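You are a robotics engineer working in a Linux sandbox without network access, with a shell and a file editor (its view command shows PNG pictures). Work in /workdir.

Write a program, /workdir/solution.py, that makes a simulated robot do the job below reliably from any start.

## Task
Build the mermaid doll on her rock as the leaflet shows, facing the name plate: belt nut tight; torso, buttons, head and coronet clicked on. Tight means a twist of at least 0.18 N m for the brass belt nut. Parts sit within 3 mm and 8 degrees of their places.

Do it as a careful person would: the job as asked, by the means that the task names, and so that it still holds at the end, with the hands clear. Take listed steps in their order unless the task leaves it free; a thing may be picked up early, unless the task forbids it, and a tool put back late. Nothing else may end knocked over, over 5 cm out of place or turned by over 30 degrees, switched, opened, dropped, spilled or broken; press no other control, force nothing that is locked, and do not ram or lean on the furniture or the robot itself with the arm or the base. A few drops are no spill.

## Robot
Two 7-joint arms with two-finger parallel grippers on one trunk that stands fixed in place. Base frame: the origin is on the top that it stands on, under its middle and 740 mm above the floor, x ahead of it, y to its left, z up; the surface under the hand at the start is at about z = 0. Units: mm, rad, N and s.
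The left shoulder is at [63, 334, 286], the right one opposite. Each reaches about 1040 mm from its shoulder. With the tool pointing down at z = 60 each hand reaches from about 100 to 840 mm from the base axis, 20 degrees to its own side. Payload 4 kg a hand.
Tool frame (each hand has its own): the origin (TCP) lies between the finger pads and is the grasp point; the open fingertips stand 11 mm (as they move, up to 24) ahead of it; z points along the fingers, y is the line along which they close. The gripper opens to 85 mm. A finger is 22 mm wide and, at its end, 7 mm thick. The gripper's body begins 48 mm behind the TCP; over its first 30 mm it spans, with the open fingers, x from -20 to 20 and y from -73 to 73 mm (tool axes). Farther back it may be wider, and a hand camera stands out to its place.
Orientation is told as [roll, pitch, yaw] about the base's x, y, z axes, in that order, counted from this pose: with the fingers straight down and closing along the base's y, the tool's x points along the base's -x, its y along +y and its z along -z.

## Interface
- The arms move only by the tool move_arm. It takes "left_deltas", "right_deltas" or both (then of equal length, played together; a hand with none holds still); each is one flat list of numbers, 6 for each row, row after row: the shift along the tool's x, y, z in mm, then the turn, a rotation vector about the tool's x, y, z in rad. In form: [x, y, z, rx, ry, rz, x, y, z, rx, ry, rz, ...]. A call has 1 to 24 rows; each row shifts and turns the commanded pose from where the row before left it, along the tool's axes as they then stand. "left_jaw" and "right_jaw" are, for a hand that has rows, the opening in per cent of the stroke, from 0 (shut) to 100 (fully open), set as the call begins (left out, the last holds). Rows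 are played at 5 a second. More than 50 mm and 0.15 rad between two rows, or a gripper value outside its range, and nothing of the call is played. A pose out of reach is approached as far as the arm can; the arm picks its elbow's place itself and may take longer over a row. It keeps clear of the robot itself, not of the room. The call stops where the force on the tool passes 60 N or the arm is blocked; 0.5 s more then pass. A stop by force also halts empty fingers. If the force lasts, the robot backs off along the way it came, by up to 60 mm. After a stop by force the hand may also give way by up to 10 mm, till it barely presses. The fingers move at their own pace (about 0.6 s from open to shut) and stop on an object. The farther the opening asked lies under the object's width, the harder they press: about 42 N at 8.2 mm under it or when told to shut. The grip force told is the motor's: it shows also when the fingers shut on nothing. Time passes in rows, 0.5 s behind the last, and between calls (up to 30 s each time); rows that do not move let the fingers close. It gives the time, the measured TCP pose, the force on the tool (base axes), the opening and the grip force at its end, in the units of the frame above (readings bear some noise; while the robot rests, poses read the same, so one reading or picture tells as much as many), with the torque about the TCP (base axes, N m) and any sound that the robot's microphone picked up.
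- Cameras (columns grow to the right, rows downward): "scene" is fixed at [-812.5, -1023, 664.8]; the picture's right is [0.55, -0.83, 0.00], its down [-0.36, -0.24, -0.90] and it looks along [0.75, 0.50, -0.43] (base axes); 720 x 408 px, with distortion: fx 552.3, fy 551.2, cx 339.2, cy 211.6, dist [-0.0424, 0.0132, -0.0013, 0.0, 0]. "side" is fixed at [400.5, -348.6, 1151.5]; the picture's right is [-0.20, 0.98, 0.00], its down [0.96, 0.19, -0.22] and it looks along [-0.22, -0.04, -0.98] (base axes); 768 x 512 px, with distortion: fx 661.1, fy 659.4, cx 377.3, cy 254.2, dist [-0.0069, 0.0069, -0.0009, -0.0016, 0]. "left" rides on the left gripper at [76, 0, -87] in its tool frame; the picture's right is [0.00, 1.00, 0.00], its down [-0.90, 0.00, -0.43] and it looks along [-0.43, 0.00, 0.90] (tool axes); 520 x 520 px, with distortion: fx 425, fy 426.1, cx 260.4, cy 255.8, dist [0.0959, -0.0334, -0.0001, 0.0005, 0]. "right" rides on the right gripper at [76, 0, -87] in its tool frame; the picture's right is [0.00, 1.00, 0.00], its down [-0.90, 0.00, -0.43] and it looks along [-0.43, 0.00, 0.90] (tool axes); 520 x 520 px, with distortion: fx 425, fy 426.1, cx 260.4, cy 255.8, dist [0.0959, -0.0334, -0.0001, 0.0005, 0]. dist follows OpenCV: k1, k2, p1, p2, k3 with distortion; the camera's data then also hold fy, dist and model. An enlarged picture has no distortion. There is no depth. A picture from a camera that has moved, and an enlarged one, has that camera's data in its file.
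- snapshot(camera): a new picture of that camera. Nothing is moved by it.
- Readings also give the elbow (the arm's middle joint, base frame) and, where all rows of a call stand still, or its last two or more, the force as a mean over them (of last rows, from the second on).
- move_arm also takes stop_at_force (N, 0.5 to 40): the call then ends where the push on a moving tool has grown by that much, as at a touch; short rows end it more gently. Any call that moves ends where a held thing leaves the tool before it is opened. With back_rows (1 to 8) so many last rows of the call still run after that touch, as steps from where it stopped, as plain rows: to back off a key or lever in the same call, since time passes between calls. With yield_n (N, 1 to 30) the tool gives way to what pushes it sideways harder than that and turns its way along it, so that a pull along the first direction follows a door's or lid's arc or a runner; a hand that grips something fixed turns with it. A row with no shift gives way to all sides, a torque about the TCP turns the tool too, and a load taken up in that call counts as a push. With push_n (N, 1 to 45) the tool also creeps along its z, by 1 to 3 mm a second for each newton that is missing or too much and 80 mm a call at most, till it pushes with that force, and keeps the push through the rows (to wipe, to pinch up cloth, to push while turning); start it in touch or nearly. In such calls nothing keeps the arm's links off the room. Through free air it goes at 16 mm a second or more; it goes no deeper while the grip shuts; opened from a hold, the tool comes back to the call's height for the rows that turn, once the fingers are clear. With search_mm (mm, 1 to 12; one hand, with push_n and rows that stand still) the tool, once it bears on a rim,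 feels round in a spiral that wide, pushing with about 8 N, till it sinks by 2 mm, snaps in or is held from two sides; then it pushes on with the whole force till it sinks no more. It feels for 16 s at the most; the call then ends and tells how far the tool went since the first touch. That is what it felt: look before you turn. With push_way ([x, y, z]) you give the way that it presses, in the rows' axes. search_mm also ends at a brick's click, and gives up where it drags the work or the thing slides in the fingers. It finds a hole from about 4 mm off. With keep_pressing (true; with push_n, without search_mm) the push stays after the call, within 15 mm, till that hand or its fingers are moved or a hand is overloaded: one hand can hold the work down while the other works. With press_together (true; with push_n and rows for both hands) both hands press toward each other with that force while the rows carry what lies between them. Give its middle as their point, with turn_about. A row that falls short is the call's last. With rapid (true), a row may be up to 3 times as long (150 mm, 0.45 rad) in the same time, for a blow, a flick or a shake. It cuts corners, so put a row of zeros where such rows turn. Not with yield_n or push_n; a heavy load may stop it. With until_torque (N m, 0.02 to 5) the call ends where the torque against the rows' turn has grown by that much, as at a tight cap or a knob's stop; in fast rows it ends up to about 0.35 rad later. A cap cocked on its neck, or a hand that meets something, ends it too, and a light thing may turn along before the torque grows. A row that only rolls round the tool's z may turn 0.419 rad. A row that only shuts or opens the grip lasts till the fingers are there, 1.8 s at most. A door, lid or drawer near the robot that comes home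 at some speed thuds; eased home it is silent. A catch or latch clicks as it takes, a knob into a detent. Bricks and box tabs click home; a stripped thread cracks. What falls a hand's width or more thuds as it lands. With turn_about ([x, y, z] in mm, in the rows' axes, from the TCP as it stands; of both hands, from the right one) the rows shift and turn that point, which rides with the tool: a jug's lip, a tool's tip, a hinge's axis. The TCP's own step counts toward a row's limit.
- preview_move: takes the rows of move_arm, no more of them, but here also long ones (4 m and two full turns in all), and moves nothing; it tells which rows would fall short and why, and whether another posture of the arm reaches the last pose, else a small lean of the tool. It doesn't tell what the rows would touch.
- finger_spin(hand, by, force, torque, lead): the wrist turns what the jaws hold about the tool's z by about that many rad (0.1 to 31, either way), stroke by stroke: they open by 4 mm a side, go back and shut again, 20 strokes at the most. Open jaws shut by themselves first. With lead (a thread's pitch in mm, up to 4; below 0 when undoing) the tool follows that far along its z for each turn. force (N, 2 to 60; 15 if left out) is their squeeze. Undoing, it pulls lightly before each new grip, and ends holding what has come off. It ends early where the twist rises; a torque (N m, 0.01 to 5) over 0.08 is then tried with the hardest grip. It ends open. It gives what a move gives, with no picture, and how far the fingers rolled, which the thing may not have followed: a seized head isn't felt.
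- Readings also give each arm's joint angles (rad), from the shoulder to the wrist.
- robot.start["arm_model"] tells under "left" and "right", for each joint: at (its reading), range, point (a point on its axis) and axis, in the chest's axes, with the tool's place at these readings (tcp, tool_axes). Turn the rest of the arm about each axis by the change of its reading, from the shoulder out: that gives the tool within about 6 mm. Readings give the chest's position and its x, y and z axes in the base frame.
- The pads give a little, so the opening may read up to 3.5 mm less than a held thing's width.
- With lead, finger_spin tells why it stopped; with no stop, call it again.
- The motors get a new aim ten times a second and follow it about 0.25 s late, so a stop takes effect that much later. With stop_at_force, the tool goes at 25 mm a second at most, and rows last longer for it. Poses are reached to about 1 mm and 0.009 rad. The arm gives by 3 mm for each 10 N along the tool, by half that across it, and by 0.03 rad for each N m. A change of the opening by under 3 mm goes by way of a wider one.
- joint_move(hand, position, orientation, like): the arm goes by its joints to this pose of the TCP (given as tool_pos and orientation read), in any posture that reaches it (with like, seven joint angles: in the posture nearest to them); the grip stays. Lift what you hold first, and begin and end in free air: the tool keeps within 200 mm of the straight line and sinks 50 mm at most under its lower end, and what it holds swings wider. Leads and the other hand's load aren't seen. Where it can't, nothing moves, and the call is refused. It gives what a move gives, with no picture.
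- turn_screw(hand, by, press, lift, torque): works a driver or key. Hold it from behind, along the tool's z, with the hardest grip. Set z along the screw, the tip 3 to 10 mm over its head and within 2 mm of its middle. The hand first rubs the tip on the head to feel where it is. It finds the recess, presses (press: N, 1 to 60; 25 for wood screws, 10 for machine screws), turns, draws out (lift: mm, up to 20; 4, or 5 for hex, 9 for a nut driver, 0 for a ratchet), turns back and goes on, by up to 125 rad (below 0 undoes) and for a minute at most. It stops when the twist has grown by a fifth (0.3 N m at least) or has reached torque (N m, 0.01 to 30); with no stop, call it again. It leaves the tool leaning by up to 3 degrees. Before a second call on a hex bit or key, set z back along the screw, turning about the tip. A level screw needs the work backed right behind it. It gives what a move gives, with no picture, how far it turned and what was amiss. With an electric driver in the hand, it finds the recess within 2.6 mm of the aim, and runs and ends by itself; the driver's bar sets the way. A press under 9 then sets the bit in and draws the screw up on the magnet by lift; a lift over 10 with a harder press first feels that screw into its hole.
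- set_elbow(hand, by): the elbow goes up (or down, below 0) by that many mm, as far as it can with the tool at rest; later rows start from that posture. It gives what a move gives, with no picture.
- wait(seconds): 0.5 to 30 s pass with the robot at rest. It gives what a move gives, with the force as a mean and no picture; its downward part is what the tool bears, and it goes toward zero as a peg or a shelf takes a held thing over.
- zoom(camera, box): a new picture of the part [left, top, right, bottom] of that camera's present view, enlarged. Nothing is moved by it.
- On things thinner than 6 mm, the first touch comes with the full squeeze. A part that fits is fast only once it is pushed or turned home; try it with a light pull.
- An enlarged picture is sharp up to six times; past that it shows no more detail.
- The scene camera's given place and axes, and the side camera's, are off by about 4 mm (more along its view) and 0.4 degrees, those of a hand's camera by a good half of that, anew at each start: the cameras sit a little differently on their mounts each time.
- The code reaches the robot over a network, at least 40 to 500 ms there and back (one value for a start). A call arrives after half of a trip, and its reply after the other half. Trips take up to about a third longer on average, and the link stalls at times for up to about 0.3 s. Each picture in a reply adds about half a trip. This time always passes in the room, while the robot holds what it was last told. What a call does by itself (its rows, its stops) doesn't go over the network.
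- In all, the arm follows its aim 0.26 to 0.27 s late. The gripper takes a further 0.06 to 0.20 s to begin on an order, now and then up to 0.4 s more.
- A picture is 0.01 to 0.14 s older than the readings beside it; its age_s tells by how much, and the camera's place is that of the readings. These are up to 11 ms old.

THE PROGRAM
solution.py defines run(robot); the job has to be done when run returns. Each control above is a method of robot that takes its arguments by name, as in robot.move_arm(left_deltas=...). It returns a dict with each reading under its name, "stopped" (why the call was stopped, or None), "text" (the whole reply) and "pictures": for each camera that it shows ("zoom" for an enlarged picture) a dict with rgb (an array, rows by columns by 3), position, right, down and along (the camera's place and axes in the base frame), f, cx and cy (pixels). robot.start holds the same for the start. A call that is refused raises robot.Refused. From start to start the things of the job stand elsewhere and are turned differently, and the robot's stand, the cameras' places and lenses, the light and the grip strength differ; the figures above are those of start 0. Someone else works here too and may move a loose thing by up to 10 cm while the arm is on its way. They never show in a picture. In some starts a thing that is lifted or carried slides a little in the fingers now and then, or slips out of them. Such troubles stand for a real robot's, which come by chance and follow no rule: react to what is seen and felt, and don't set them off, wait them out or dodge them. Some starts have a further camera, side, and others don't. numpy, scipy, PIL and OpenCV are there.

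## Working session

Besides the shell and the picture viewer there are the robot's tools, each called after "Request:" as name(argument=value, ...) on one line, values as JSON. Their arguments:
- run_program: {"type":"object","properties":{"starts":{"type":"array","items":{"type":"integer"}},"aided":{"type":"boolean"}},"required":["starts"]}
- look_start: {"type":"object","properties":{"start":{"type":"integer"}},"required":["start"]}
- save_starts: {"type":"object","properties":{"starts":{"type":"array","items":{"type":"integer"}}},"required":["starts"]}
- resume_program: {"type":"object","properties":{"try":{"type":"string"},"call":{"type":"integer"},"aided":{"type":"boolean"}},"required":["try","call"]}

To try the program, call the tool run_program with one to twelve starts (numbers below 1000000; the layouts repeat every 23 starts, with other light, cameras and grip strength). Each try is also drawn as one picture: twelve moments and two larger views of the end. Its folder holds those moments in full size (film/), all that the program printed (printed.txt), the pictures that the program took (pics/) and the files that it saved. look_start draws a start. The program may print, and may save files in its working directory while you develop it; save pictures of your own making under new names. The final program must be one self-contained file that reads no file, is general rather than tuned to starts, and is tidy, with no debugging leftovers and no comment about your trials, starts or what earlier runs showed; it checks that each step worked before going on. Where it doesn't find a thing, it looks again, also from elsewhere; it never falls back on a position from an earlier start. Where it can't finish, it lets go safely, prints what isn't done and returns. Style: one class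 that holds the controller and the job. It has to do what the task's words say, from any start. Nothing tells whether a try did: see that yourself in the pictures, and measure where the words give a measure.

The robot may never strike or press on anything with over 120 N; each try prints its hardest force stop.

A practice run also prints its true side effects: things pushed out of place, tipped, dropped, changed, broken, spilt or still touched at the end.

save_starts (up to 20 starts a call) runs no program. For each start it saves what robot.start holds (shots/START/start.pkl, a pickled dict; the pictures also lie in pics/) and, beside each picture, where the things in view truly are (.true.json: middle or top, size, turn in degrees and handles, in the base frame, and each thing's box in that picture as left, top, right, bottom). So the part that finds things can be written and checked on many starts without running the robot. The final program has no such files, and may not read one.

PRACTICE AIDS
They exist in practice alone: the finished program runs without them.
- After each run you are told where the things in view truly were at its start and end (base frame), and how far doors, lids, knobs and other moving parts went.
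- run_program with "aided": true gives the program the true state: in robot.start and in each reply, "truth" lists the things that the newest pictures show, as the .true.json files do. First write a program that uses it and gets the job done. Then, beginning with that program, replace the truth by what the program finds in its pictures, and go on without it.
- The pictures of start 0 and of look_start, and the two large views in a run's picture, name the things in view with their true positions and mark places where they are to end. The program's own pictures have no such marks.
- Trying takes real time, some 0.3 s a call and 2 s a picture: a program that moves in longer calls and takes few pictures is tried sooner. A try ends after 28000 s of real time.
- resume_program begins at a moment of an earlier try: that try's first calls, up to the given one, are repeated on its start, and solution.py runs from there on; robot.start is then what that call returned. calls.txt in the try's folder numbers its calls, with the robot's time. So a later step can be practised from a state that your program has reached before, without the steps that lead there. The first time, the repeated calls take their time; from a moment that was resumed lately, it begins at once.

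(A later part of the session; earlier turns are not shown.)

```bash
cd /workdir; cat src/30_room.py src/40_moves.py src/50_plan.py
```

```text
    # ------------------------------------------------------------------ the arm's reach and the room it needs

    def posture(self, hand, pose):
        """Joint angles (radians) with the elbow up, or None where the pose is out of easy reach."""
        reach = pose[:3, 3] - WRIST * pose[:3, 2] - SHOULDER[hand]
        length, out = np.linalg.norm(reach), np.hypot(*reach[:2])
        if not 262 < length < 718 or out < 120:
            return None
        bend = np.arccos((length ** 2 - UPPER_ARM ** 2 - FOREARM ** 2) / (2 * UPPER_ARM * FOREARM))
        swing = np.arctan2(reach[1], reach[0])
        lift = np.arctan2(out, reach[2]) - np.arctan2(FOREARM * np.sin(bend), UPPER_ARM + FOREARM * np.cos(bend))
        rest = self.frame(yaw=np.degrees(swing), pitch=np.degrees(lift + bend))[:3, :3].T @ pose[:3, :3] * [-1, -1, 1]
        if abs(rest[1, 2]) < 0.03:
            wrist = 0.0, np.arctan2(rest[0, 2], rest[2, 2]), np.arctan2(-rest[1, 0], rest[1, 1])
        else:
            wrist = -np.arctan2(rest[1, 2], rest[0, 2]), np.arccos(rest[2, 2]), -np.arctan2(rest[2, 1], -rest[2, 0])
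        if abs(swing) > 2.6 or abs(wrist[0]) > 2.0 or abs(wrist[1]) > 1.97 or abs(wrist[2]) > 2.9:
            return None
        angles = np.array([swing, lift, 0, bend, *wrist])
        return angles * ([-1, 1, -1, 1, -1, 1, -1] if hand == "left" else 1)

    def chain(self, hand, angles):
        """The elbow's place and the tool's pose at these joint angles."""
        q = np.degrees(angles) * ([-1, 1, -1, 1, -1, 1, -1] if hand == "left" else 1)
        elbow = self.frame(*SHOULDER[hand], q[0], q[1]) @ self.frame(0, 0, UPPER_ARM, -q[2], q[3])
        return elbow[:3, 3], elbow @ self.frame(0, 0, FOREARM, -q[4], q[5]) @ self.frame(0, 0, WRIST, 180 - q[6])

    @staticmethod
    def fingertip(opening):
        """How far the fingertips stand ahead of the TCP."""
        return np.sqrt(57.15 ** 2 - (opening / 2 - 5.5) ** 2) - 32.55

    def hand_boxes(self, opening):
        """The +y half of the hand as boxes in the tool's frame: pad, finger, links, palm, plug, camera."""
        tip, half = self.fingertip(opening), opening / 2
        return np.array([
            [-11, 11, half, half + 7, tip - 38, tip], [-9, 9, half + 7, half + 14, tip - 38, tip - 5],
            [-19, 19, half + 1, half + 33, tip - 56, tip - 37], [-20, 20, 0.6 * half + 2, half + 40, -60, tip - 56],
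            [-20, 20, 0, 30, -95, -48], [-20, 20, 0, 73, -95, -60], [-56, -37, 0, 18, -120, -81],
            [63, 96, 0, 14, -117, -81], [36, 70, 0, 5, -126, -100], [30, 78, 0, 45, -160, -135]])

    def hand_gap(self, pose, opening, points):
        """The least distance of points from the hand and the wrist."""
        local = (points - pose[:3, 3]) @ pose[:3, :3]
        out = np.hypot(local[:, 0], local[:, 1])
        near = (out < 130) & (local[:, 2] < 55)
        local, out = local[near], out[near]
        if not len(local):
            return 30.0
        local[:, 1] = np.abs(local[:, 1])
        boxes = self.hand_boxes(opening)
        beyond = np.maximum(boxes[:, ::2] - local[:, None], local[:, None] - boxes[:, 1::2])
        gap = (np.linalg.norm(np.maximum(beyond, 0), axis=-1) + np.minimum(beyond.max(-1), 0)).min()
        for radius, first, last in ((38, -200, -92), (55, -370, -200)):
            along = np.maximum(np.maximum(first - local[:, 2], local[:, 2] - last), 0)
            gap = min(gap, np.hypot(np.maximum(out - radius, 0), along).min())
        return min(gap, 30.0)

    def hand_corners(self, pose, opening):
        half = np.array([corner for box in self.hand_boxes(opening) for corner in itertools.product(*box.reshape(3, 2))])
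        wrist = [(x, y, z) for x in (-45, 45) for y in (-45, 45) for z in (-200, -280, -360)]
        return self.carry(pose, np.vstack([half, half * [1, -1, 1], wrist]))

    def obstacles(self, *without):
        """Points on the known things that aren't in a hand."""
        return np.vstack([np.zeros((0, 3))] + [self.carry(pose, self.clouds[name]) for name, pose in self.poses.items()
                                               if name not in without])

    def room_gap(self, corners):
        """The least distance from the robot's columns, the leaflets and wall behind the rock, and the other kit."""
        gaps = [np.hypot(*(corners[:, :2] - shoulder[:2]).T) - 62 + np.maximum(corners[:, 2] - 400, 0)
                for shoulder in SHOULDER.values()]
        gaps.append(np.hypot(*corners[:, :2].T) - 72 + np.clip(corners[:, 2] - 150, 0, 25))
        if self.room is not None:
            across, back, height = self.carry(np.linalg.inv(self.room), corners).T
            for foot, aside in ((212, np.abs(across) - 225), (160, across + 470)):
                gaps.append(np.maximum.reduce([0.87 * (foot + 0.56 * height - back), height - 275, aside]))
            gaps += [np.maximum(across + 415, height - 35), 398 - back]
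        return min(gap.min() for gap in gaps)

    def gap(self, hand, pose, opening, points):
        """The room to spare round a hand, or -1 where the arm can't hold that pose."""
        angles = self.posture(hand, pose)
        if angles is None:
            return -1.0
        corners = self.hand_corners(pose, opening)
        lowest = corners[:, 2].min() - 0.3
        if lowest < 0:
            return -1.0
        return min(self.room_gap(corners), self.hand_gap(pose, opening, points[points[:, 2] > lowest]))

    # ------------------------------------------------------------------ moving

    def call(self, control, **arguments):
        reply = getattr(self.robot, control)(**arguments)
        self.readings.update(reply)
        return reply

    def tool(self, hand):
        turn = Rotation.from_euler("xyz", self.readings[hand + "_orientation"]).as_rotvec()
        return self.twist(np.r_[self.readings[hand + "_tool_pos"], turn]) @ POINTING_DOWN

    def opening(self, hand):
        return float(np.clip(self.readings[hand + "_opening"], 0, STROKE))

    def force(self, hand):
        return np.array(self.readings[hand + "_wrist_force"], float)

    def line(self, start, goal, step, turn=0.14):
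        """Evenly spaced poses from start to goal, both included."""
        spin = self.untwist(np.linalg.inv(start) @ goal)[3:]
        shift = goal[:3, 3] - start[:3, 3]
        count = max(1, int(np.ceil(max(np.linalg.norm(shift) / step, np.linalg.norm(spin) / turn))))
        return [self.shifted(start @ self.twist(np.r_[0, 0, 0, spin * share]), shift * share)
                for share in np.linspace(0, 1, count + 1)]

    def move(self, hand, *goals, step=45.0, opening=None, rest=0, **options):
        """Go along straight lines through the goals, in rows of one length or one for each goal."""
        poses = [self.aim[hand]]
        for goal, length in zip(goals, np.broadcast_to(step, len(goals))):
            poses += self.line(poses[-1], goal, length)[1:]
        rows = [self.untwist(np.linalg.inv(a) @ b) for a, b in zip(poses, poses[1:])] + [np.zeros(6)] * rest
        if opening is not None:
            options[hand + "_jaw"] = float(np.clip(100 * opening / STROKE, 0, 100))
        while True:
            reply = self.call("move_arm", **{hand + "_deltas": np.ravel(rows[:24]).tolist()}, **options)
            rows = rows[24:]
            if reply["stopped"] or not rows:
                break
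        self.aim[hand] = self.tool(hand) if reply["stopped"] else poses[-1]
        return reply

    def jaws(self, hand, opening):
        self.move(hand, opening=opening, rest=1)

    def rise(self, hand, by, **options):
        return self.move(hand, self.shifted(self.aim[hand], UP * by), **options)

    def is_free(self, hand, poses, opening, points, margin=12.0):
        """Whether the hand and its load keep clear of everything at these poses."""
        for pose in poses:
            if self.gap(hand, pose, opening, points) < margin:
                return False
            if self.load[hand]:
                load = self.carry(pose @ self.load[hand].pose, self.clouds[self.load[hand].name])
                inside = ((points > load.min(0) - margin) & (points < load.max(0) + margin)).all(1)
                if inside.any() or load[:, 2].min() < margin:
                    return False
        angles = np.array([self.posture(hand, pose) for pose in poses])
        return len(poses) < 2 or np.abs(np.diff(angles, axis=0)).max() < 1.0

    def is_upright(self, hand):
        """Whether the arm stands near the elbow-up posture that the plans count on."""
        angles = self.posture(hand, self.tool(hand))
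        now = np.array(self.readings[hand + "_joint angles"])
        return angles is not None and np.abs(angles - now).max() < 0.6

    def above(self, hand, pose, height, opening, points):
        """Free ways from a pose up to the travelling height, the straightest first."""
        inward = np.r_[SHOULDER[hand][:2] - (pose[:2, 3] - WRIST * pose[:2, 2]), 0]
        inward /= np.linalg.norm(inward)
        rise = UP * max(height - pose[2, 3], 0)
        for pull in (0, 80, -70, 170, 280, -140):
            for first in (0, 0.3, 0.7) if pull else (0,):
                way = [self.shifted(pose, rise * first), self.shifted(pose, rise + inward * pull)]
                poses = self.line(pose, way[0], 30)[1:] + self.line(*way, 30)[1:]
                if self.is_free(hand, poses, opening, points, 3.0):
                    yield way[0 if first else 1:]
                    break

    def swing_is_free(self, hand, first, last, opening):
        """Whether the straight way between two postures keeps off the room."""
        poses = [self.chain(hand, angles)[1] for angles in np.linspace(first, last, 14)[1:]]
        return all(self.room_gap(self.hand_corners(pose, opening)) > 10 for pose in poses)

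    def route(self, hand, goal, opening, points):
        """The ways up from where the hand is and from its goal, between whose ends the arm may swing."""
        start = self.aim[hand]
        hang = 30 + (-self.clouds[self.load[hand].name][:, 2].min() if self.load[hand] else 0)
        height = max(points[:, 2].max(initial=0) + hang + 65, 380 if self.room is None else 290)
        for level in (height, height + 70):
            rises = list(self.above(hand, start, level, opening, points))
            for fall in self.above(hand, goal, level, opening, points):
                last = self.posture(hand, fall[-1])
                if not rises:
                    return [self.shifted(start, UP * max(level - start[2, 3], 0))], fall
                for rise in rises:
                    if self.swing_is_free(hand, self.posture(hand, rise[-1]), last, opening):
                        return rise, fall
        raise Setback("there is no free way for the %s hand" % hand)

    def travel(self, hand, goal, opening=None):
        """Take a hand through free air: straight if that is clear, else by its joints, high over everything."""
        start, points = self.aim[hand], self.obstacles()
        wide = max(self.opening(hand), opening or 0)
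        if self.is_upright(hand) and np.linalg.norm(self.untwist(np.linalg.inv(start) @ goal)[3:]) < 1.6:
            level = max(start[2, 3], goal[2, 3])
            for height in (None, level, level + 60, level + 130):
                way = [goal] if height is None else [self.shifted(end, UP * (height - end[2, 3]))
                                                     for end in (start, goal)] + [goal]
                poses = [pose for ends in zip([start] + way, way) for pose in self.line(*ends, 20)[1:]]
                if self.is_free(hand, poses, wide, points):
                    return self.arrive(hand, goal, self.move(hand, *way, opening=opening, rest=2))
        rise, fall = self.route(hand, goal, wide, points)
        if np.linalg.norm(rise[-1][:3, 3] - start[:3, 3]) > 5:
            self.check(self.move(hand, *rise))
        orientation = Rotation.from_matrix((fall[-1] @ POINTING_DOWN)[:3, :3]).as_euler("xyz")
        try:
            self.check(self.call("joint_move", hand=hand, position=fall[-1][:3, 3].tolist(),
                                 orientation=orientation.tolist(), like=self.posture(hand, fall[-1]).tolist()))
        except self.robot.Refused as refusal:
            raise Setback("the %s arm can't swing there: %s" % (hand, refusal)) from refusal
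        self.aim[hand] = fall[-1]
        return self.arrive(hand, goal, self.move(hand, *fall[-2::-1], goal, opening=opening, rest=2))

    def check(self, reply):
        if reply["stopped"]:
            raise Setback("a move was stopped: %s" % reply["stopped"])

    def arrive(self, hand, goal, reply):
        self.check(reply)
        miss = self.untwist(np.linalg.inv(self.tool(hand)) @ goal)
        if np.linalg.norm(miss[:3]) > 12 or np.linalg.norm(miss[3:]) > 0.06:
            self.aim[hand] = self.tool(hand)
            self.barred.append((hand, goal))
            raise Setback("the %s hand fell short" % hand)

    def park(self, hand):
        """Fold an arm away on its own side."""
        side = 1 if hand == "left" else -1
        goal = self.frame(*SHOULDER[hand][:2], 430, side * 105) @ self.frame(270, yaw=180) @ POINTING_DOWN
        if np.linalg.norm(self.tool(hand)[:3, 3] - goal[:3, 3]) > 30:
            self.travel(hand, goal, None if self.load[hand] else STROKE)

    def use(self, hand):
        self.park("right" if hand == "left" else "left")
        self.hand = hand

    # ------------------------------------------------------------------ choosing a grip

    def grips(self, name, tilt, floor=1.6):
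        """Poses of the tool in a part's frame, each with the part's width; a tilt above 0 lowers the camera's side."""
        sin, cos = np.sin(np.radians(abs(tilt))), np.cos(np.radians(tilt))
        floor += min(self.clouds[name][:, 2].min(), 0)
        for (x, y, z), width, closings in PARTS[name].grips:
            corner = z - 11 * sin - 8 * cos
            cross = min(8 * sin / cos + max(floor - corner, 0) * sin, 5.5)
            cross = max(cross, min(11 - (z - floor) * sin - 2, 9) if tilt and z < 4 else 0)
            for closing in closings:
                tip = self.frame(x, y, max(corner, floor) + (11 - cross) * sin, closing, -tilt) @ POINTING_DOWN
                grip = tip @ self.frame(-np.sign(tilt) * cross, 0, -self.fingertip(width))
                if self.hand_gap(grip, width + 3, self.clouds[name]) > 0:
                    yield grip, width

    def seat(self, name):
        """Where a part is to end."""
        part = PARTS[name]
        place = self.carry(self.poses[part.host], part.place)
        return self.frame(*place, self.yaw_of(self.poses["torso" if name.endswith("arm") else "rock"]))

    def strain(self, hand, pose):
        """A cost for coming near the ends of the joints' ranges."""
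        angles = np.abs(self.posture(hand, pose))
        return 25 * np.maximum([angles[6] - 2.4, angles[5] - 1.8, 0.3 - angles[5], angles[3] - 2.25, 0.7 - angles[3],
                                angles[4] - 1.1, angles[0] - 1.7], 0).sum()

    def awkwardness(self, hand, pose, opening, rise, points):
        """What it costs to come straight down to a pose from so far above it."""
        for other, barred in self.barred:
            if (other == hand and np.linalg.norm(barred[:2, 3] - pose[:2, 3]) < 25
                    and np.linalg.norm(barred[:3, :3] - pose[:3, :3]) < 0.7):
                return np.inf
        least = np.inf
        for height in np.linspace(0, rise, 2 + int(rise / 45)):
            least = min(least, self.gap(hand, self.shifted(pose, UP * height), opening, points))
            if least < 2:
                return np.inf
        return 60 / least + self.strain(hand, pose)

    def fall(self, name, grip, width):
        """How far above its seat a part must be let go for its rod to stay clear of the hand."""
        peg = PARTS[name].peg
        for height in range(30, peg + 4, 3):
            if self.hand_gap(grip, width + 8, UP[None] * height) < 7:
                return max(peg + 3 - height, 0)
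        return 0

    def around(self, name, pose):
        """Points on the other things near a part at this pose, without the peg that goes through it."""
        points = self.obstacles(name)
        out = np.linalg.norm(points[:, :2] - pose[:2, 3], axis=1)
        return points[(out > 4) & (out < 330)]

    def spins(self, name):
        """The turns about its own axis that leave a part looking the same."""
        return [self.frame(yaw=turn) for turn in range(0, 360, PARTS[name].period or 15)]

    def ending(self, hand, name, grip, width, goal, points):
        """What it costs to bring a part, gripped so, down on its peg."""
        fall = self.fall(name, grip, width)
        return (self.awkwardness(hand, self.shifted(goal @ grip, UP * fall), width + 8, PARTS[name].peg - fall + 40,
                                 points) + fall * (0.1 if PARTS[name].period else 0.02))

    def takes(self, name, pose, hand, tilt, floor=1.6):
        """The ways for a hand at this tilt to take a part that lies at this pose."""
        points = self.around(name, pose)
        for grip, width in self.grips(name, tilt, floor):
            for spin in self.spins(name) if PARTS[name].period else [np.eye(4)]:
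                cost = self.awkwardness(hand, pose @ spin @ grip, width + 12, 70, points)
                if cost < np.inf:
                    cost += 0.35 * abs(tilt) + 3 * (tilt > 0) + 3 * (hand != self.hand)
                    yield Choice(cost + 8 * (width != PARTS[name].grips[0].width), hand, spin @ grip, width)

    def choose(self, name, pose):
        """The best way to take a part from this pose and fit it with the same grip, or None."""
        goal, best = self.seat(name), None
        points = self.around(name, goal)
        for tilt, hand in itertools.product(TILTS, HANDS):
            if abs(tilt) > PARTS[name].tilt or best and 0.35 * abs(tilt) + 4 > best.cost:
                continue
            endings = {}
            for choice, spin in itertools.product(self.takes(name, pose, hand, tilt), self.spins(name)):
                key = (choice.width, *(spin @ choice.grip)[:3, 1].round(2) + 0.0)
                if key not in endings:
                    endings[key] = self.ending(hand, name, spin @ choice.grip, choice.width, goal, points)
                swing = abs(self.wrap(self.yaw_of(goal @ spin) - self.yaw_of(pose)))
                cost = choice.cost + endings[key] + 0.02 * swing
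                if cost < (best.cost if best else np.inf):
                    best = choice._replace(cost=cost)
        return best

    def clearance(self, name, pose, points):
        """The least level distance of a part at this pose from other things and from the room."""
        own = self.carry(pose, self.clouds[name])
        low = points[points[:, 2] < own[:, 2].max() + 10]
        return min(self.room_gap(own), cKDTree(own[:, :2]).query(low[:, :2], distance_upper_bound=60)[0].min(initial=60))

    def choose_slide(self, name):
        """A grip with which a part can be slid over the table to a handier place, and that place."""
        pose, points = self.poses[name], self.around(name, self.poses[name])
        takes = sorted((choice for tilt, hand in itertools.product(TILTS, HANDS)
                        for choice in self.takes(name, pose, hand, tilt, 0.9)), key=lambda choice: choice.cost)
        least = min(self.clearance(name, pose, points) - 0.5, 6)
        for length in (50, 90, 130, 170):
            found = []
            for heading in np.radians(np.arange(0, 360, 20)):
                way = self.line(pose, self.shifted(pose, length * np.r_[np.cos(heading), np.sin(heading), 0]), 10)
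                if all(self.clearance(name, step, points) > least for step in way[1:]):
                    found.append((self.clearance(name, way[-1], points), heading, way))
            for _, _, way in sorted(found, reverse=True)[:6]:
                choice = next((choice for choice in takes if all(
                    self.gap(choice.hand, step @ choice.grip, choice.width + 12, points) > 2 for step in way)), None)
                after = choice and self.choose(name, way[-1])
                if after and after.cost < 36:
                    return choice, way[-1]
        return None, None
```

```bash
cd /workdir; cat src/60_find.py src/70_job.py
```

```text
    # ------------------------------------------------------------------ finding things

    def turns(self, name, step):
        period = PARTS[name].period if name in PARTS else 180 if name == "boulder" else 360
        return range(0, period or 1, step)

    def spot(self, view, name, level=0.0):
        """Guesses, the best first, of where a thing stands in a picture from above."""
        under = self.on_level(view, view["centre"] - [0, 30], level)
        guesses = [self.frame(*under, turn) for turn in self.turns(name, 12)]
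        found = []
        for match in self.matches(view, self.shapes[name], guesses, np.inf, 5):
            place = match.pose[:3, 3]
            pixels = self.project(view, self.carry(match.pose, self.clouds[name][::7]))
            shown = ((pixels > 0) & (pixels < PICTURE)).all(1) & (self.first_hits(view, pixels, view["hand"])[1] < 0)
            taken = any(np.linalg.norm(pose[:3, 3] - place) < 12 for pose in self.poses.values())
            if match.score > 0.15 and shown.mean() > 0.8 and self.room_gap(place[None]) > 0 and not taken:
                found.append(match.pose)
        return found[:3]

    def examine(self, hand, name, guess, doubt, turns):
        """Measure a standing thing that is within doubt (mm) of a guess, turned by about one of the turns."""
        view = self.close_up(hand, self.carry(guess, self.clouds[name]), doubt + 5)
        shape, others = self.shapes[name], self.company(view, name)
        starts = [match.pose for match in self.matches(view, shape, [self.turned(guess, turn) for turn in turns],
                                                       doubt, 3, others)] if doubt > 4 else []
        lean = 3 if guess[2, 3] > 50 else 0
        spread = (3, 3, 0.2 * lean, lean, lean, 6 if len(self.turns(name, 1)) > 1 else 0)
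        reach = max(3, np.ptp(self.clouds[name], axis=0).max() / 20)
        return self.best(self.fit([view], shape, start, spread, reach, others, self.frame(*start[:3, 3]))
                         for start in [guess] + starts), view

    def recognise_rock(self, hand, view):
        """Find the rock by its outline, and tell its front from its back by the pins and what stands on it."""
        before = self.missing.get("rock", np.eye(4))
        doll = {name: self.missing[name] for name in self.fitted}
        shape = self.merged(before, dict(doll, rock=before))
        for guess in self.spot(view, "boulder"):
            rough, close = self.examine(hand, "boulder", guess, 20, (-8, -4, 0, 4, 8))
            match = self.best(self.fit([close], shape, self.turned(rough.pose, back + turn), (3, 3, 0, 0, 0, 3), 5,
                                       self.company(close)) for back in (0, 180) for turn in (-5, 0, 5))
            if match.score > SEEN:
                self.poses["rock"] = match.pose
                self.poses.update({name: match.pose @ np.linalg.inv(before) @ pose for name, pose in doll.items()})
                return

    def recognise_tray(self, hand, view):
        """Find the tray by its outline and what is still on it, and with it those parts."""
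        names = [name for name in ON_TRAY if name not in self.fitted and name not in self.taken]
        layout = {name: self.frame(*ON_TRAY[name]) for name in names}
        shape = self.merged(np.eye(4), dict(layout, tray=np.eye(4)))
        middle = self.frame(*self.middle("tray", np.eye(4))[:2])
        for guess in self.spot(view, "tray"):
            rough, close = self.examine(hand, "tray", guess, 20, (-8, -4, 0, 4, 8))
            match = self.best(self.fit([close], shape, rough.pose @ middle @ self.frame(yaw=turn) @ np.linalg.inv(middle),
                                       (3, 3, 0, 0, 0, 2), 6) for turn in (0, 180))
            if match.score > 0.6 * SEEN:
                self.poses["tray"] = match.pose
                self.poses.update({name: match.pose @ pose for name, pose in layout.items()})
                return

    def recognise(self, hand, view, name):
        if name == "rock":
            return self.recognise_rock(hand, view)
        if name == "tray":
            return self.recognise_tray(hand, view)
        for guess in self.spot(view, name):
            match, _ = self.examine(hand, name, guess, 16, self.turns(name, 12))
            if match.score > SEEN:
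                self.poses[name] = match.pose
                return

    def stations(self, names):
        """Places to look down on: where these things were last seen, round the rock, and along the table."""
        for name in names:
            if name in self.missing and name not in self.poses:
                yield self.missing[name][:2, 3], 420
        if self.room is not None:
            for across, back in ((-260, 0), (210, 0), (-280, 140), (-280, -130), (-120, -160), (120, -160), (280, 80)):
                yield self.carry(self.room, [across, back, 0])[:2], 520
        for x, y in itertools.product((280, 400, 160), (20, -350, 350, -700, 700)):
            yield (x, y), 520

    def search(self, *names):
        """Look down from one place after another until all these things are found."""
        for place, distance in self.stations(names):
            point = np.r_[place, 0]
            near = sorted(HANDS, key=lambda hand: np.linalg.norm(point - SHOULDER[hand]) + 200 * (hand != self.hand))
            hand = next((hand for hand in near if self.viewpoints(hand, point, distance, (-25, -10))), None)
            if hand is None:
                continue
            try:
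                self.go_and_see(hand, point, distance, (-25, -10))
            except Setback:
                continue
            view = self.snapshot(hand)
            for name in names:
                if name not in self.poses:
                    self.recognise(hand, view, name)
            if all(name in self.poses for name in names):
                return
        raise Setback("not found: %s" % ", ".join(name for name in names if name not in self.poses))

    def lose(self, *names):
        self.missing.update({name: self.poses.pop(name) for name in names if name in self.poses})

    def calibrate(self, hand):
        """Find how a camera sits on its mount from four views of the rock, or of parts within the hand's reach."""
        for name in [name for name in ("rock", *PARTS) if name in self.poses]:
            stands = [pose for cost, _, pose in self.viewpoints(hand, self.middle(name, self.poses[name]), 320, (0, -25))
                      if cost < 3]
            rolls = np.array([self.posture(hand, pose)[6] for pose in stands])
            if len(stands) > 12 and np.ptp(rolls) > 3.5:
                break
        else:
            return
        pose, views = self.poses[name], []
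        group = {name: pose} if name == "rock" else {
            other: at for other, at in self.poses.items() if other in PARTS and np.linalg.norm(at - pose) < 150}
        shape = self.merged(pose, group)
        self.use(hand)
        for roll in np.linspace(rolls.min(), rolls.max(), 4):
            self.travel(hand, stands[np.abs(rolls - roll).argmin()], STROKE)
            views.append(self.close_up(hand, self.carry(pose, np.vstack([piece["points"] for piece in shape])), 12))
        mount = self.mount[hand]
        for reach, turns in ((14, (0,)), (5, (-5, 0, 5, 175, 180, 185) if name == "rock" else (0,)), (2, (0,))):
            match = self.best(self.fit(views, shape, self.turned(pose, turn), (4, 4, 0, 0, 0, 3), reach,
                                       camera=(3, 3, 3, 0.2, 0.2, 0.2)) for turn in turns)
            pose, mount = match.pose, mount @ match.mount
            views = [dict(view, pose=view["pose"] @ match.mount) for view in views]
        if match.score < SEEN:
            self.lose(*group)
            raise Setback("the %s camera could not be calibrated" % hand)
        self.mount[hand] = mount
        if name == "rock":
            self.poses[name] = pose

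    def survey(self):
        """Find the rock, the tray and the loose parts, and calibrate both cameras."""
        if "rock" not in self.poses:
            self.search("rock")
        first = self.hand
        self.calibrate(first)
        self.room = self.poses["rock"]
        self.search("tray", *(name for name in PARTS if name not in ON_TRAY))
        self.calibrate("right" if first == "left" else "left")

    # ------------------------------------------------------------------ taking a part

    def see_load(self, hand, free=False):
        """Measure how a part lies between the fingers; returns the view."""
        name, held, width = self.load[hand]
        if self.opening(hand) < width - 5:
            raise Setback("the %s has slipped out" % name)
        view = self.close_up(hand, self.carry(self.tool(hand) @ held, self.clouds[name]), 8)
        pose, others = view["tool"] @ held, self.company(view, name)
        axes = view["tool"] @ self.frame(z=self.fingertip(width) - 5)
        turn = bool(PARTS[name].period)
        firm = (1, 0.5, 0.2, 1.5, 1.5, 4 * turn) if free else (0.4, 0.2, 0.1, 0.4, 0.7, turn)
        match, slid = (self.fit([view], self.shapes[name], pose, spread, reach, others, axes)
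                       for spread, reach in ((firm, 2), ((2, 0.4, 3, 1, 6, 3 * turn), 7)))
        if slid.score > match.score + 0.07:
            match = slid
        self.load[hand] = Load(name, np.linalg.inv(view["tool"]) @ match.pose, width)
        self.aim[hand] = view["tool"]
        return view

    def grasp(self, name, choice):
        """Come down on a part, looking on the way, and shut the fingers on it."""
        _, hand, grip, width = choice
        planned = self.poses[name]
        self.use(hand)
        self.travel(hand, self.shifted(self.upright(planned) @ grip, UP * 70), width + 12)
        for height, doubt in ((14, 12), (0, 3)):
            match, view = self.examine(hand, name, self.poses[name], doubt, (0, -10, 10)[:len(self.turns(name, 12))])
            if match.score < SEEN:
                self.lose(name, *["tray"] * (name in ON_TRAY and name not in self.taken))
                raise Setback("the %s is not where it was" % name)
            self.poses[name] = match.pose
            if np.linalg.norm(self.carry(match.pose - planned, self.clouds[name]), axis=1).mean() > 7:
                raise Setback("the %s has moved" % name)
            self.aim[hand] = view["tool"]
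            goal = self.shifted(self.upright(match.pose) @ grip, UP * height)
            level = self.shifted(goal, UP * max(view["tool"][2, 3] - goal[2, 3] - 8, 0))
            self.check(self.move(hand, level, goal, step=5 if height else 3, stop_at_force=7, rest=1))
        self.jaws(hand, 0)
        if abs(self.opening(hand) + 0.5 - width) > 3.5:
            raise Setback("the fingers did not shut on the %s" % name)
        held = np.linalg.inv(self.tool(hand)) @ self.poses.pop(name)
        self.load[hand] = Load(name, self.shifted(held, [0, -(held @ grip)[1, 3], 0]), width)
        self.taken.add(name)
        self.see_load(hand, free=True)

    def let_go(self, hand, rise):
        """Open the fingers a little and draw them up; returns where the part was let go."""
        name, held, width = self.load[hand]
        pose = self.tool(hand) @ held
        self.jaws(hand, self.opening(hand) + 8)
        self.load[hand] = None
        self.poses[name] = pose
        self.check(self.move(hand, *(self.shifted(self.aim[hand], UP * by) for by in (20, max(rise, 25))),
                             step=(6, 25)))
        return pose

    def slide(self, name):
        """Shift a part over the table, just clear of it, to where it is easier to take."""
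        choice, place = self.choose_slide(name)
        if choice is None:
            return
        shift, hand = place[:3, 3] - self.poses[name][:3, 3], choice.hand
        self.grasp(name, choice)
        start = self.aim[hand]
        self.check(self.move(hand, self.shifted(start, UP * 3), self.shifted(start, shift + UP * 3), step=(2, 5),
                             stop_at_force=8))
        self.rise(hand, -3.5, step=1, stop_at_force=3)
        pose = self.let_go(hand, 70)
        self.poses[name] = self.frame(*pose[:2, 3], 0, self.yaw_of(pose))

    def take(self, name):
        """Get a part into a hand, with a grip in which it can be fitted."""
        if name in ON_TRAY and name not in self.taken and "tray" not in self.poses:
            self.search("tray")
        if name not in self.poses:
            self.search(name)
        choice = self.choose(name, self.poses[name])
        if (choice is None or choice.cost > 36) and self.poses[name][2, 3] < 3:
            self.slide(name)
            choice = self.choose(name, self.poses[name])
        if choice is None:
            raise Setback("there is no free grip on the %s" % name)
        self.grasp(name, choice)
        hand, hang = choice.hand, -min(self.clouds[name][:, 2].min(), 0)
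        self.check(self.rise(hand, 18, step=3, stop_at_force=12))
        self.check(self.rise(hand, 55 + hang / 2, step=20))

    # ------------------------------------------------------------------ fitting a part

    def see_doll(self, hand, *without):
        """Measure where the rock now stands with all that is on it."""
        doll = {name: self.poses[name] for name in ("rock", *self.fitted)}
        points = np.vstack([self.carry(pose, self.clouds[name][::5]) for name, pose in doll.items()])
        view = self.close_up(hand, points, 3)
        rock, others = doll["rock"], self.company(view, *doll, *without)
        match = self.fit([view], self.merged(rock, doll), rock, (2, 2, 0, 0, 0, 1), 4, others)
        if match.score < SEEN:
            self.lose(*doll)
            raise Setback("the rock is not where it was")
        self.poses.update({name: match.pose @ np.linalg.inv(rock) @ pose for name, pose in doll.items()})

    def peg_of(self, name):
        """The pieces of its host's shape that a part goes over."""
        part = PARTS[name]
        return [piece for piece in self.shapes[part.host] if piece["colour"] in ("brass", "wood")
                and np.linalg.norm(piece["middle"][:2] - part.place[:2]) < 3]

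    def see_peg(self, hand, name):
        """Measure a part's host and then its peg alone."""
        part = PARTS[name]
        seat, host = self.seat(name), self.poses[part.host]
        view = self.close_up(hand, self.carry(seat, [[0, 0, max(part.peg - 45, -8)], [0, 0, part.peg]]), 38)
        others = self.company(view, part.host)
        if part.host != "rock":
            host = self.fit([view], self.shapes[part.host], host, (0.7, 0.7, 0, 0, 0, 1), 2, others).pose
        peg = self.peg_of(name)
        rest = [piece for piece in self.shapes[part.host] if all(piece is not other for other in peg)]
        self.poses[part.host] = self.fit([view], peg, host, (0.6, 0.6, 0, 0, 0, 0), 2, others + [(rest, host)]).pose

    def sight_height(self, name, tool):
        """How far above its seat a held part must be for the camera to see the tip of its peg."""
        seat, peg = self.seat(name), PARTS[name].peg
        eye = self.carry(tool, CAMERA[:3, 3])
        for height in range(peg + 30, peg + 110, 10):
            view = dict(pose=self.frame(*eye + UP * height), f=1.0, centre=np.zeros(2))
            view["pose"] = view["pose"] @ POINTING_DOWN
            view["inverse"] = np.linalg.inv(view["pose"])
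            pixels = self.project(view, self.carry(seat, [[0, 0, peg + 8]]))
            if self.first_hits(view, pixels, [(self.shapes[name], self.shifted(seat, UP * height))])[1][0] < 0:
                return height
        return peg + 70

    def lower(self, hand, goal, peg):
        """Look at a held part and bring it down to a goal until it touches; returns how far above it stays."""
        here = self.see_load(hand)["tool"]
        tool = goal @ np.linalg.inv(self.load[hand].pose)
        way = here[2, 3] - tool[2, 3]
        marks = [(way - 0.7, 1.5), (way - 7, 1.0), (peg - 30, 2.0), (6, 5.0)]
        marks = [(height, step) for k, (height, step) in enumerate(marks)
                 if 0 < height < min([way] + [mark[0] for mark in marks[:k]])] + [(-1, 1.5)]
        self.move(hand, *(self.shifted(tool, UP * height) for height, _ in marks), step=[step for _, step in marks],
                  stop_at_force=6)
        return self.tool(hand)[2, 3] - tool[2, 3]

    def insert(self, hand, goal, peg, enough):
        """Lower a part onto its peg; where it bears on the tip or a step, try again a little to one side."""
        centre, lowest, tries = np.zeros(3), peg, 0
        for _ in range(24):
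            offset = centre + PECKS[tries] * (1 if lowest > peg - 3 else 0.7)
            left = self.lower(hand, self.shifted(goal, offset), peg)
            if left < enough:
                return
            tries += 1
            if left < lowest - 3:
                centre, lowest, tries = offset, left, 0
            if tries == len(PECKS):
                break
            self.rise(hand, 2.5, step=2.5, rest=1)
        raise Setback("the %s does not go down on its peg" % self.load[hand].name)

    def press(self, hand):
        """Press down, harder each time, until there is a click."""
        for force in (14, 24, 36):
            if "click" in self.rise(hand, -force / 3 - 6, step=1.2, stop_at_force=force)["text"]:
                return True
        return False

    def tighten(self, hand):
        """Spin the nut down its thread until the twist rises."""
        for _ in range(5):
            reply = self.call("finger_spin", hand=hand, by=20, force=20, torque=NUT_TORQUE, lead=1)
            self.aim[hand] = self.tool(hand)
            if "twist" in (reply["stopped"] or ""):
                return True
        return False

    def put(self, hand):
        """Fit the part that a hand holds; returns how far it had to fall and whether it is fast."""
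        name, held, width = self.load[hand]
        part, grip = PARTS[name], np.linalg.inv(held)
        if "rock" not in self.poses:
            self.search("rock")
        points = self.around(name, self.seat(name))
        cost, _, spin = min((self.ending(hand, name, spin @ grip, width, self.seat(name), points) + 1.2 * np.linalg.norm(
            self.untwist(np.linalg.inv(self.aim[hand]) @ self.seat(name) @ spin @ grip)[3:]), k, spin)
            for k, spin in enumerate(self.spins(name)))
        if cost == np.inf:
            raise Setback("the %s can't be fitted with this grip" % name)
        fall, tool = self.fall(name, grip, width), self.seat(name) @ spin @ grip
        self.use(hand)
        self.travel(hand, self.shifted(tool, UP * self.sight_height(name, tool)))
        self.see_doll(hand)
        self.see_peg(hand, name)
        goal = self.seat(name) @ spin
        for height in (12, 3):
            self.see_load(hand)
            tool = self.shifted(goal, UP * (part.peg + height)) @ np.linalg.inv(self.load[hand].pose)
            level = self.shifted(tool, UP * max(self.aim[hand][2, 3] - tool[2, 3] - 4, 0))
            self.check(self.move(hand, level, tool, step=(5, 5 if height > 3 else 2), stop_at_force=7, rest=1))
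        enough = 9 if part.fixing == "thread" else min(4.5, 0.55 * part.peg) + min(fall, 10)
        self.insert(hand, self.shifted(goal, UP * fall), part.peg - fall, enough)
        fast = {"click": self.press, "thread": self.tighten}[part.fixing](hand) if part.fixing else True
        self.let_go(hand, part.peg - fall + 25)
        return fall, fast

    def inspect(self, hand, name, fall):
        """Measure a part on its peg: how far it stands above its seat, leans and is turned."""
        part = PARTS[name]
        seat = self.seat(name)
        self.poses[name] = seat
        self.go_and_see(hand, self.middle(name, seat), 190 + 0.6 * part.peg, (0, 15, -12, -25))
        self.see_doll(hand)
        seat = self.seat(name)
        view = self.close_up(hand, np.vstack([self.carry(self.shifted(seat, UP * height), self.clouds[name])
                                              for height in (0, fall)]), 10)
        others, spread = self.company(view, name), (0.5, 0.5, 3, 1.5, 1.5, 8 * bool(part.period))
        match = self.fit([view], self.shapes[name], seat, spread, 4, others)
        if match.score < 1.4 * SEEN:
            match = self.best([match] + [
                self.fit([view], self.shapes[name], self.shifted(self.turned(seat, turn), UP * height), spread, 4, others)
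                for height in range(0, fall + 12, 6) for turn in (0, -14, 14, -28, 28)[:len(self.turns(name, 72))]])
        self.poses[name] = match.pose
        if match.score < SEEN:
            self.lose(name)
            raise Setback("the %s is not on its peg" % name)
        turn = self.wrap(self.yaw_of(match.pose) - self.yaw_of(seat), part.period) if part.period else 0.0
        return match.pose[2, 3] - seat[2, 3], self.lean_of(match.pose), turn

    def add(self, name):
        """Take a part, fit it and check it."""
        if not self.load[self.hand]:
            self.take(name)
        hand = self.hand
        fall, fast = self.put(hand)
        height, lean, turn = self.inspect(hand, name, fall)
        pose = self.poses[name]
        self.poses[name] = self.frame(*pose[:2, 3], self.seat(name)[2, 3], self.yaw_of(pose))
        self.fitted.append(name)

    def recover(self):
        """After a setback, draw the hand up into free air and note a part that has left it."""
        hand, load = self.hand, self.load[self.hand]
        self.aim[hand] = self.tool(hand)
        if load and self.opening(hand) < load.width - 5:
            self.missing[load.name] = self.tool(hand) @ load.pose
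            self.load[hand] = None
        if not self.load[hand]:
            self.jaws(hand, min(self.opening(hand) + 9, STROKE))
        if self.aim[hand][2, 3] < 330:
            self.rise(hand, 70, step=5, stop_at_force=15)

    def attempt(self, step, *arguments):
        """Try a step several times; returns whether it was done."""
        for _ in range(6):
            try:
                step(*arguments)
                return True
            except Setback as setback:
                print("Setback: %s." % setback)
                self.recover()
        return False

    def build(self):
        if self.attempt(self.survey):
            for name in PARTS:
                if not self.attempt(self.add, name):
                    break
        for hand in HANDS:
            self.attempt(self.park, hand)
        left = [name for name in PARTS if name not in self.fitted]
        print("Not done: %s." % ", ".join(left) if left else "The mermaid is built.")


def run(robot):
    MermaidBuilder(robot).build()
```

```bash
cd /workdir; cat tools/devrun.py tools/offline.py build.py; cat /tmp/t4.py; ls runs
```

```text
"""Development wrapper: logs to log.txt, keeps pictures and states."""
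import os; os.environ['OMP_NUM_THREADS']=os.environ['OPENBLAS_NUM_THREADS']='1'
import sys; sys.path.insert(0,'/workdir'); sys.path.insert(0,'/workdir/tools')
import shutil,time,pickle,traceback,re,inspect
shutil.copy('/workdir/mer.py','mer_used.py'); sys.path.insert(0,os.getcwd())
from mer_used import *
import mer_used
cv2.setNumThreads(1)
np.set_printoptions(precision=1,suppress=True,linewidth=200)
STATE=('poses','load','missing','taken','fitted','room','aim','hand','mount','white','barred')
class Dev(MermaidBuilder):
    def __init__(s,robot):
        super().__init__(robot); s.n=0; s.k=0; s.t0=time.time(); s.f=open('log.txt','w'); os.makedirs('v',exist_ok=True); s.tag='survey'; s.truth={}
        mer_used.print=lambda *a:(s.log(*a),print(*a) if not str(a[0]).startswith('Setback') else None)
    def log(s,*a): print('[%d %.0fs]'%(s.n,s.readings.get('time',0)),*a,file=s.f,flush=True)
    def call(s,control,**a):
        r=super().call(control,**a); s.n+=1; who=[f.function for f in inspect.stack(0)[1:5] if f.function not in('move','rise','call','check','jaws')][:1]
        for t in r.get('truth') or []: s.truth[t['name']]=t
        if control not in('zoom','snapshot'):
            ex={k:v for k,v in r.items() if v is not None and not k.startswith(('left_','right_','chest','stopped','left joints','right joints')) and k not in('text','time','pictures','truth')}
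            st=(r.get('stopped') or '').replace('the force on the tool changed by as much as was asked','FORCE').split('; the commanded')[0]
            if st or ex or control=='finger_spin': s.log('  ',who,control,st[:160],ex or '','F',s.force(s.hand),'w %.1f z %.1f'%(s.opening(s.hand),s.tool(s.hand)[2,3]))
        return r
    def make_view(s,hand,picture):
        v=super().make_view(hand,picture); s.k+=1; v['k']=s.k
        d=dict(picture); d['rgb']=cv2.imencode('.jpg',picture['rgb'],[1,95])[1]
        pickle.dump(dict(hand=hand,picture=d,opening=s.opening(hand),tag=s.tag,state={k:getattr(s,k) for k in STATE}|{'load':{h:l and tuple(l) for h,l in s.load.items()}},truth=s.readings.get('truth')),open('v/%03d.pkl'%s.k,'wb'))
        return v
    def fit(s,*a,**k):
        m=super().fit(*a,**k); s.last=m; s.scores=getattr(s,'scores',[])[-5:]+[m.score]; return m
    def d(s,a,b): 
        t=s.untwist(np.linalg.inv(s.upright(a))@b)-s.untwist(np.linalg.inv(s.upright(a))@a); return str(t*[1,1,1,57.3,57.3,57.3])
    def examine(s,hand,name,guess,doubt,turns):
        m,v=super().examine(hand,name,guess,doubt,turns); s.log(' examine #%d'%s.k,hand[0],name,'%.2f'%m.score,m.pose[:3,3],'%.0f'%s.yaw_of(m.pose),'d',s.d(guess,m.pose)); return m,v
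    def recognise(s,hand,view,name):
        super().recognise(hand,view,name)
        if name in('rock','tray'): s.log(' recognise',name,name in s.poses,np.array(getattr(s,'scores',[]))*100)
    def calibrate(s,hand):
        super().calibrate(hand); s.log(' calibrate',hand,'%.2f'%s.last.score,s.untwist(s.mount[hand])*[1,1,1,1e3,1e3,1e3],s.poses['rock'][:2,3],'%.1f'%s.yaw_of(s.poses['rock']))
    def grasp(s,name,c):
        s.log(' grasp',name,c.hand,'cost %.0f tilt %.0f w %d'%(c.cost,np.degrees(np.arcsin(-(c.grip[2,0]))),c.width)); super().grasp(name,c)
    def see_load(s,hand,free=False):
        a=s.load[hand].pose; v=super().see_load(hand,free); b=s.load[hand].pose; T=v['tool']@b; n=s.load[hand].name
        e=np.r_[(b-a)[:3,3],np.degrees(s.untwist(b@np.linalg.inv(a))[3:])]
        rel=(T[:3,3]-s.seat(n)[:3,3]) if PARTS[n].host in s.poses and not free else ''
        s.log(' load #%d'%s.k,'%.2f/%.2f'%tuple(s.scores[-2:]),e,'w %.1f'%s.opening(hand),'to seat',rel); return v
    def see_doll(s,hand,*w):
        a=s.poses['rock']
        try: super().see_doll(hand,*w)
        finally: s.log(' doll #%d %.2f'%(s.k,s.last.score),s.d(a,s.last.pose))
    def see_peg(s,hand,name):
        h=PARTS[name].host; a=s.poses[h]; super().see_peg(hand,name); s.log(' peg #%d'%s.k,np.array(s.scores[-2:])*100,s.d(a,s.poses[h]))
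    def lower(s,hand,goal,peg):
        r=super().lower(hand,goal,peg); s.log(' lower left %.1f of %d'%(r,peg),'F',s.force(hand)); return r
    def press(s,hand):
        r=super().press(hand); s.log(' press',r); return r
    def inspect(s,hand,name,fall):
        try: r=super().inspect(hand,name,fall)
        except Setback: s.log(' inspect #%d'%s.k,np.array(s.scores)*100); raise
        s.log(' INSPECT #%d'%s.k,name,'%.2f'%max(s.scores[-1:]),'height %.1f lean %.1f turn %.1f'%r,'xy',(s.poses[name]-s.seat(name))[:2,3]); return r
    def add(s,name):
        s.tag=name; s.save(name); s.log('==',name,'real %.0f cpu %.0f'%(time.time()-s.t0,time.process_time())); super().add(name)
    def save(s,tag):
        pickle.dump(({k:getattr(s,k) for k in STATE}|{'load':{h:l and tuple(l) for h,l in s.load.items()}},s.n),open('state_%s_%d.pkl'%(tag.replace(' ','_'),s.n),'wb'))
    def restore(s,path):
        st,s.n=pickle.load(open(path,'rb')); s.__dict__.update(st); s.load={h:l and Load(*l) for h,l in s.load.items()}
def go(robot,cls=Dev,limit=None):
    s=cls(robot)
    if limit:
        for n in list(PARTS)[limit:]: pass
    try: s.build()
    except Exception: s.log(traceback.format_exc()); print(traceback.format_exc()[-400:])
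    s.log('END real %.0f cpu %.0f'%(time.time()-s.t0,time.process_time()))
import sys; sys.path.insert(0,'/workdir'); sys.path.insert(0,'/workdir/tools')
from layouts import *
import time
np.set_printoptions(precision=1,suppress=True,linewidth=200)
STARTS=[100,101,102,103,104,105,106,107,112,114,115,117]
M=MermaidBuilder(Fake)
def view_of(sh):
    d=dict(sh['picture']); d['rgb']=cv2.imdecode(d['rgb'],1); M.readings[sh['hand']+'_opening']=sh['opening']
    v=M.make_view(sh['hand'],d); v['tag']=sh['tag']; v['who']=sh['hand']; v['name']=sh['tag']; return v
def load(s,keep=False):
    shots,T=pickle.load(open(f'/workdir/runs/015_start{s}/shots.pkl','rb'))
    if not keep: M.white={}; M.mount={h:np.eye(4) for h in HANDS}
    P=layout(M,s); P.update({k:v for k,v in poses_from(M,T).items() if k not in P}); return [view_of(sh) for sh in shots],P
def show(v,size=400):
    return cv2.resize(np.clip(v['rgb']*170,0,255).astype(np.uint8)[...,::-1],(size,size),interpolation=cv2.INTER_AREA)
def overlay(v,things,size=400,others=(),crop=None,text=None):
    im=np.clip(v['rgb']*170,0,255).astype(np.uint8)[...,::-1].copy(); o=np.zeros(2)
    if crop is not None:
        c,r=crop; o=c-r; k=size/(2*r); im=cv2.warpAffine(im,np.array([[k,0,-k*o[0]],[0,k,-k*o[1]]]),(size,size),flags=cv2.INTER_CUBIC)
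    else: k=size/im.shape[1]; im=cv2.resize(im,None,fx=k,fy=k,interpolation=cv2.INTER_AREA); o=o+0.5/k-0.5
    for i,(p,T) in enumerate(things):
        for u in M.outline(v,p,T,[t for j,t in enumerate(things) if j!=i]+list(others))['pixels']:
            cv2.circle(im,tuple(np.round((u-o)*k*16).astype(int)),12,(0,255,0),-1,cv2.LINE_AA,4)
    cv2.putText(im,text or v.get('name',''),(3,12),0,0.45,(0,255,255),1)
    return im
def sheet(ims,n,out='/tmp/g.png'):
    ims=list(ims)
    while len(ims)%n: ims.append(np.zeros_like(ims[0]))
    cv2.imwrite(out,np.vstack([np.hstack(ims[i:i+n]) for i in range(0,len(ims),n)]))
import glob,sys
src=''.join(open(f).read() for f in sorted(glob.glob('/workdir/src/[0-9]*.py')))
open('/workdir/mer.py','w').write(src)
if len(sys.argv)>1: open('/workdir/solution.py','w').write(src)
import sys; sys.path.insert(0,'/workdir/tools')
from offline import *
np.set_printoptions(precision=2)
# offline dry run of recognise + calibrate with stored pictures
for s in STARTS:
    V,P=load(s); M.poses={}; M.missing={}; M.room=None
    for v in V[:5]:
        M.close_up=lambda *a:v
        if 'rock' not in M.poses: M.recognise(v['who'],v,'rock'); h=v['who']
    if 'rock' not in M.poses: print(s,'no rock'); continue
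    r0=M.poses['rock']; C=[v for v in V[5:] if v['who']==h] or V[5:]; h=C[0]['who']; it=iter(C); M.close_up=lambda *a:next(it); M.travel=M.use=lambda *a:None
    M.calibrate(h); M.room=M.poses['rock']
    for v in V[:5]:
        M.close_up=lambda *a:v
        for n in ['tray']+list(PARTS)[:11]:
            if n not in M.poses: M.recognise(v['who'],v,n)
    print(s,'%.0f'%M.yaw_of(r0),M.poses['rock'][:2,3],'%.1f'%M.yaw_of(M.poses['rock']),' '.join(n[:3]+(':?' if n not in P else ':-' if n not in M.poses else ':%.0f'%np.linalg.norm((M.poses[n]-P[n])[:2,3])+('/%.0f'%M.wrap(M.yaw_of(M.poses[n])-M.yaw_of(P[n]),72 if n=='starfish' else 360) if len(M.turns(n,12))>1 else '')) for n in ['tray']+list(PARTS)[:11]),flush=True)
003_start1
004_start1
005_start1
006_start1
007_start1
008_start1
009_start1
010_start1
011_start1
012_start1
013_start1
014_start1
014_start24
015_start100
015_start101
015_start102
015_start103
015_start104
015_start105
015_start106
015_start107
015_start112
015_start114
015_start115
015_start117
```

View /workdir/start0/pics/000_side.png

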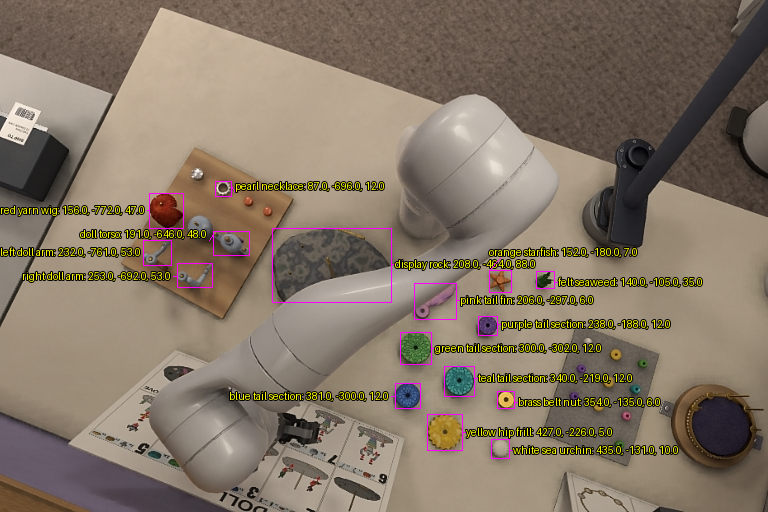

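```bash
cd /workdir; ls runs/015_start100 runs/014_start1 | head -60; cat tools/layouts.py; cat solution.py
```

```text
runs/014_start1:
calls.txt
end.pkl
end.png
film
film.png
left_arm_a.pkl
left_arm_a.png
left_arm_b.pkl
left_arm_b.png
left_arm_c.pkl
left_arm_c.png
left_arm_d.pkl
left_arm_d.png
left_arm_e.pkl
left_arm_e.png
pics
printed.txt
right_arm_a.pkl
right_arm_a.png
right_arm_b.pkl
right_arm_b.png
right_arm_c.pkl
right_arm_c.png
right_arm_d.pkl
right_arm_d.png
right_arm_e.pkl
right_arm_e.png
right_button_a.pkl
right_button_a.png
right_button_b.pkl
right_button_b.png
right_button_c.pkl
right_button_c.png
right_button_d.pkl
right_button_d.png
right_button_e.pkl
right_button_e.png
solution.py
state_left_arm.pkl
state_left_arm_hover.pkl
state_right_arm.pkl
state_right_arm_hover.pkl
state_right_button.pkl
state_right_button_hover.pkl
state_torso.pkl
state_torso_hover.pkl
torso_a.pkl
torso_a.png
torso_b.pkl
torso_b.png
torso_c.pkl
torso_c.png
torso_d.pkl
torso_d.png
torso_e.pkl
torso_e.png

runs/015_start100:
calls.txt
import sys; sys.path.insert(0,'/workdir')
from mer import *
import glob,json,pickle,os
NAMES={'white sea urchin':'urchin','orange starfish':'starfish','felt seaweed':'seaweed','red coral':'coral','pink tail fin':'fin','yellow hip frill':'frill','brass belt nut':'nut','display rock':'rock','red yarn wig':'wig','doll torso':'torso','pearl necklace':'necklace','right doll arm':'right arm','left doll arm':'left arm'}
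class Fake:
    start={h+k:[0.,0,0] for h in HANDS for k in ('_tool_pos','_orientation')}
    class Refused(Exception): pass
def truth_of(s):
    T={}
    for f in glob.glob(f'/workdir/shots/{s%23}/**/*.true.json',recursive=True):
        d=json.load(open(f)); d=d if isinstance(d,list) else d.get('things',d)
        for t in d: T[t['name']]=t
    return list(T.values())
def poses_from(M,truth):
    P={}
    for t in truth:
        n=NAMES.get(t['name'],t['name'])
        if n not in M.clouds: continue
        pts=np.vstack([p['points'] for p in M.shapes[n]]); mid=(pts.min(0)+pts.max(0))/2
        if n=='rock': mid=np.array([0,0,88.])
        F=M.frame(*t['centre'],t['yaw'])@M.frame(*-mid)
        if abs(F[2,3])<2: F[2,3]=0
        P[n]=F
    return P
def layout(M,s):
    P=poses_from(M,truth_of(s))
    P['tray']=P['necklace']@M.frame(*-np.array(ON_TRAY['necklace'])); P['tray'][2,3]=0
    for n,p in ON_TRAY.items(): P[n]=P['tray']@M.frame(*p)
    return P
def full_layout(M,s):
    P=layout(M,s)
    for f in glob.glob('/workdir/runs/015_start*/shots.pkl'):
        if int(f.split('start')[1].split('/')[0])%23==s%23: P.update({k:v for k,v in poses_from(M,pickle.load(open(f,'rb'))[1]).items() if k not in P})
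    return P
if __name__=='__main__':
    import time
    M=MermaidBuilder(Fake)
    for s in map(int,sys.argv[1:]):
        M.poses=full_layout(M,s); M.room=M.poses['rock']; t0=time.time(); row=[]
        def txt(c): return f"{c.hand[0].upper()}{np.degrees(np.arcsin(-(c.grip[2,0]))):.0f}{'v' if c.width==67 else ''}/{c.cost:.0f}".replace('-0','').replace('L0','L').replace('R0','R')
        for n,p in list(PARTS.items())[:int(os.environ.get('N',20))]:
            if n not in M.poses: row.append(n+' ?'); M.poses[n]=M.seat(n); continue
            c=M.choose(n,M.poses[n]); pre=''
            if not c or c.cost>36:
                c2,P=M.choose_slide(n)
                if c2: pre='SLIDE %s %.0f>'%(txt(c2),np.linalg.norm(P[:2,3]-M.poses[n][:2,3])); M.hand=c2.hand; c=M.choose(n,P)
            if c: M.hand=c.hand; row.append(f"{n.replace('right ','r').replace('left ','l')[:3]}:{pre}{txt(c)}")
            else: row.append(n.upper()+'!!')
            M.poses[n]=M.seat(n)
        print(s,' '.join(row),'%.0fs'%(time.time()-t0),flush=True)
import sys; sys.path.insert(0,'/workdir/tools')
from devrun import *
def run(robot): go(robot)
```

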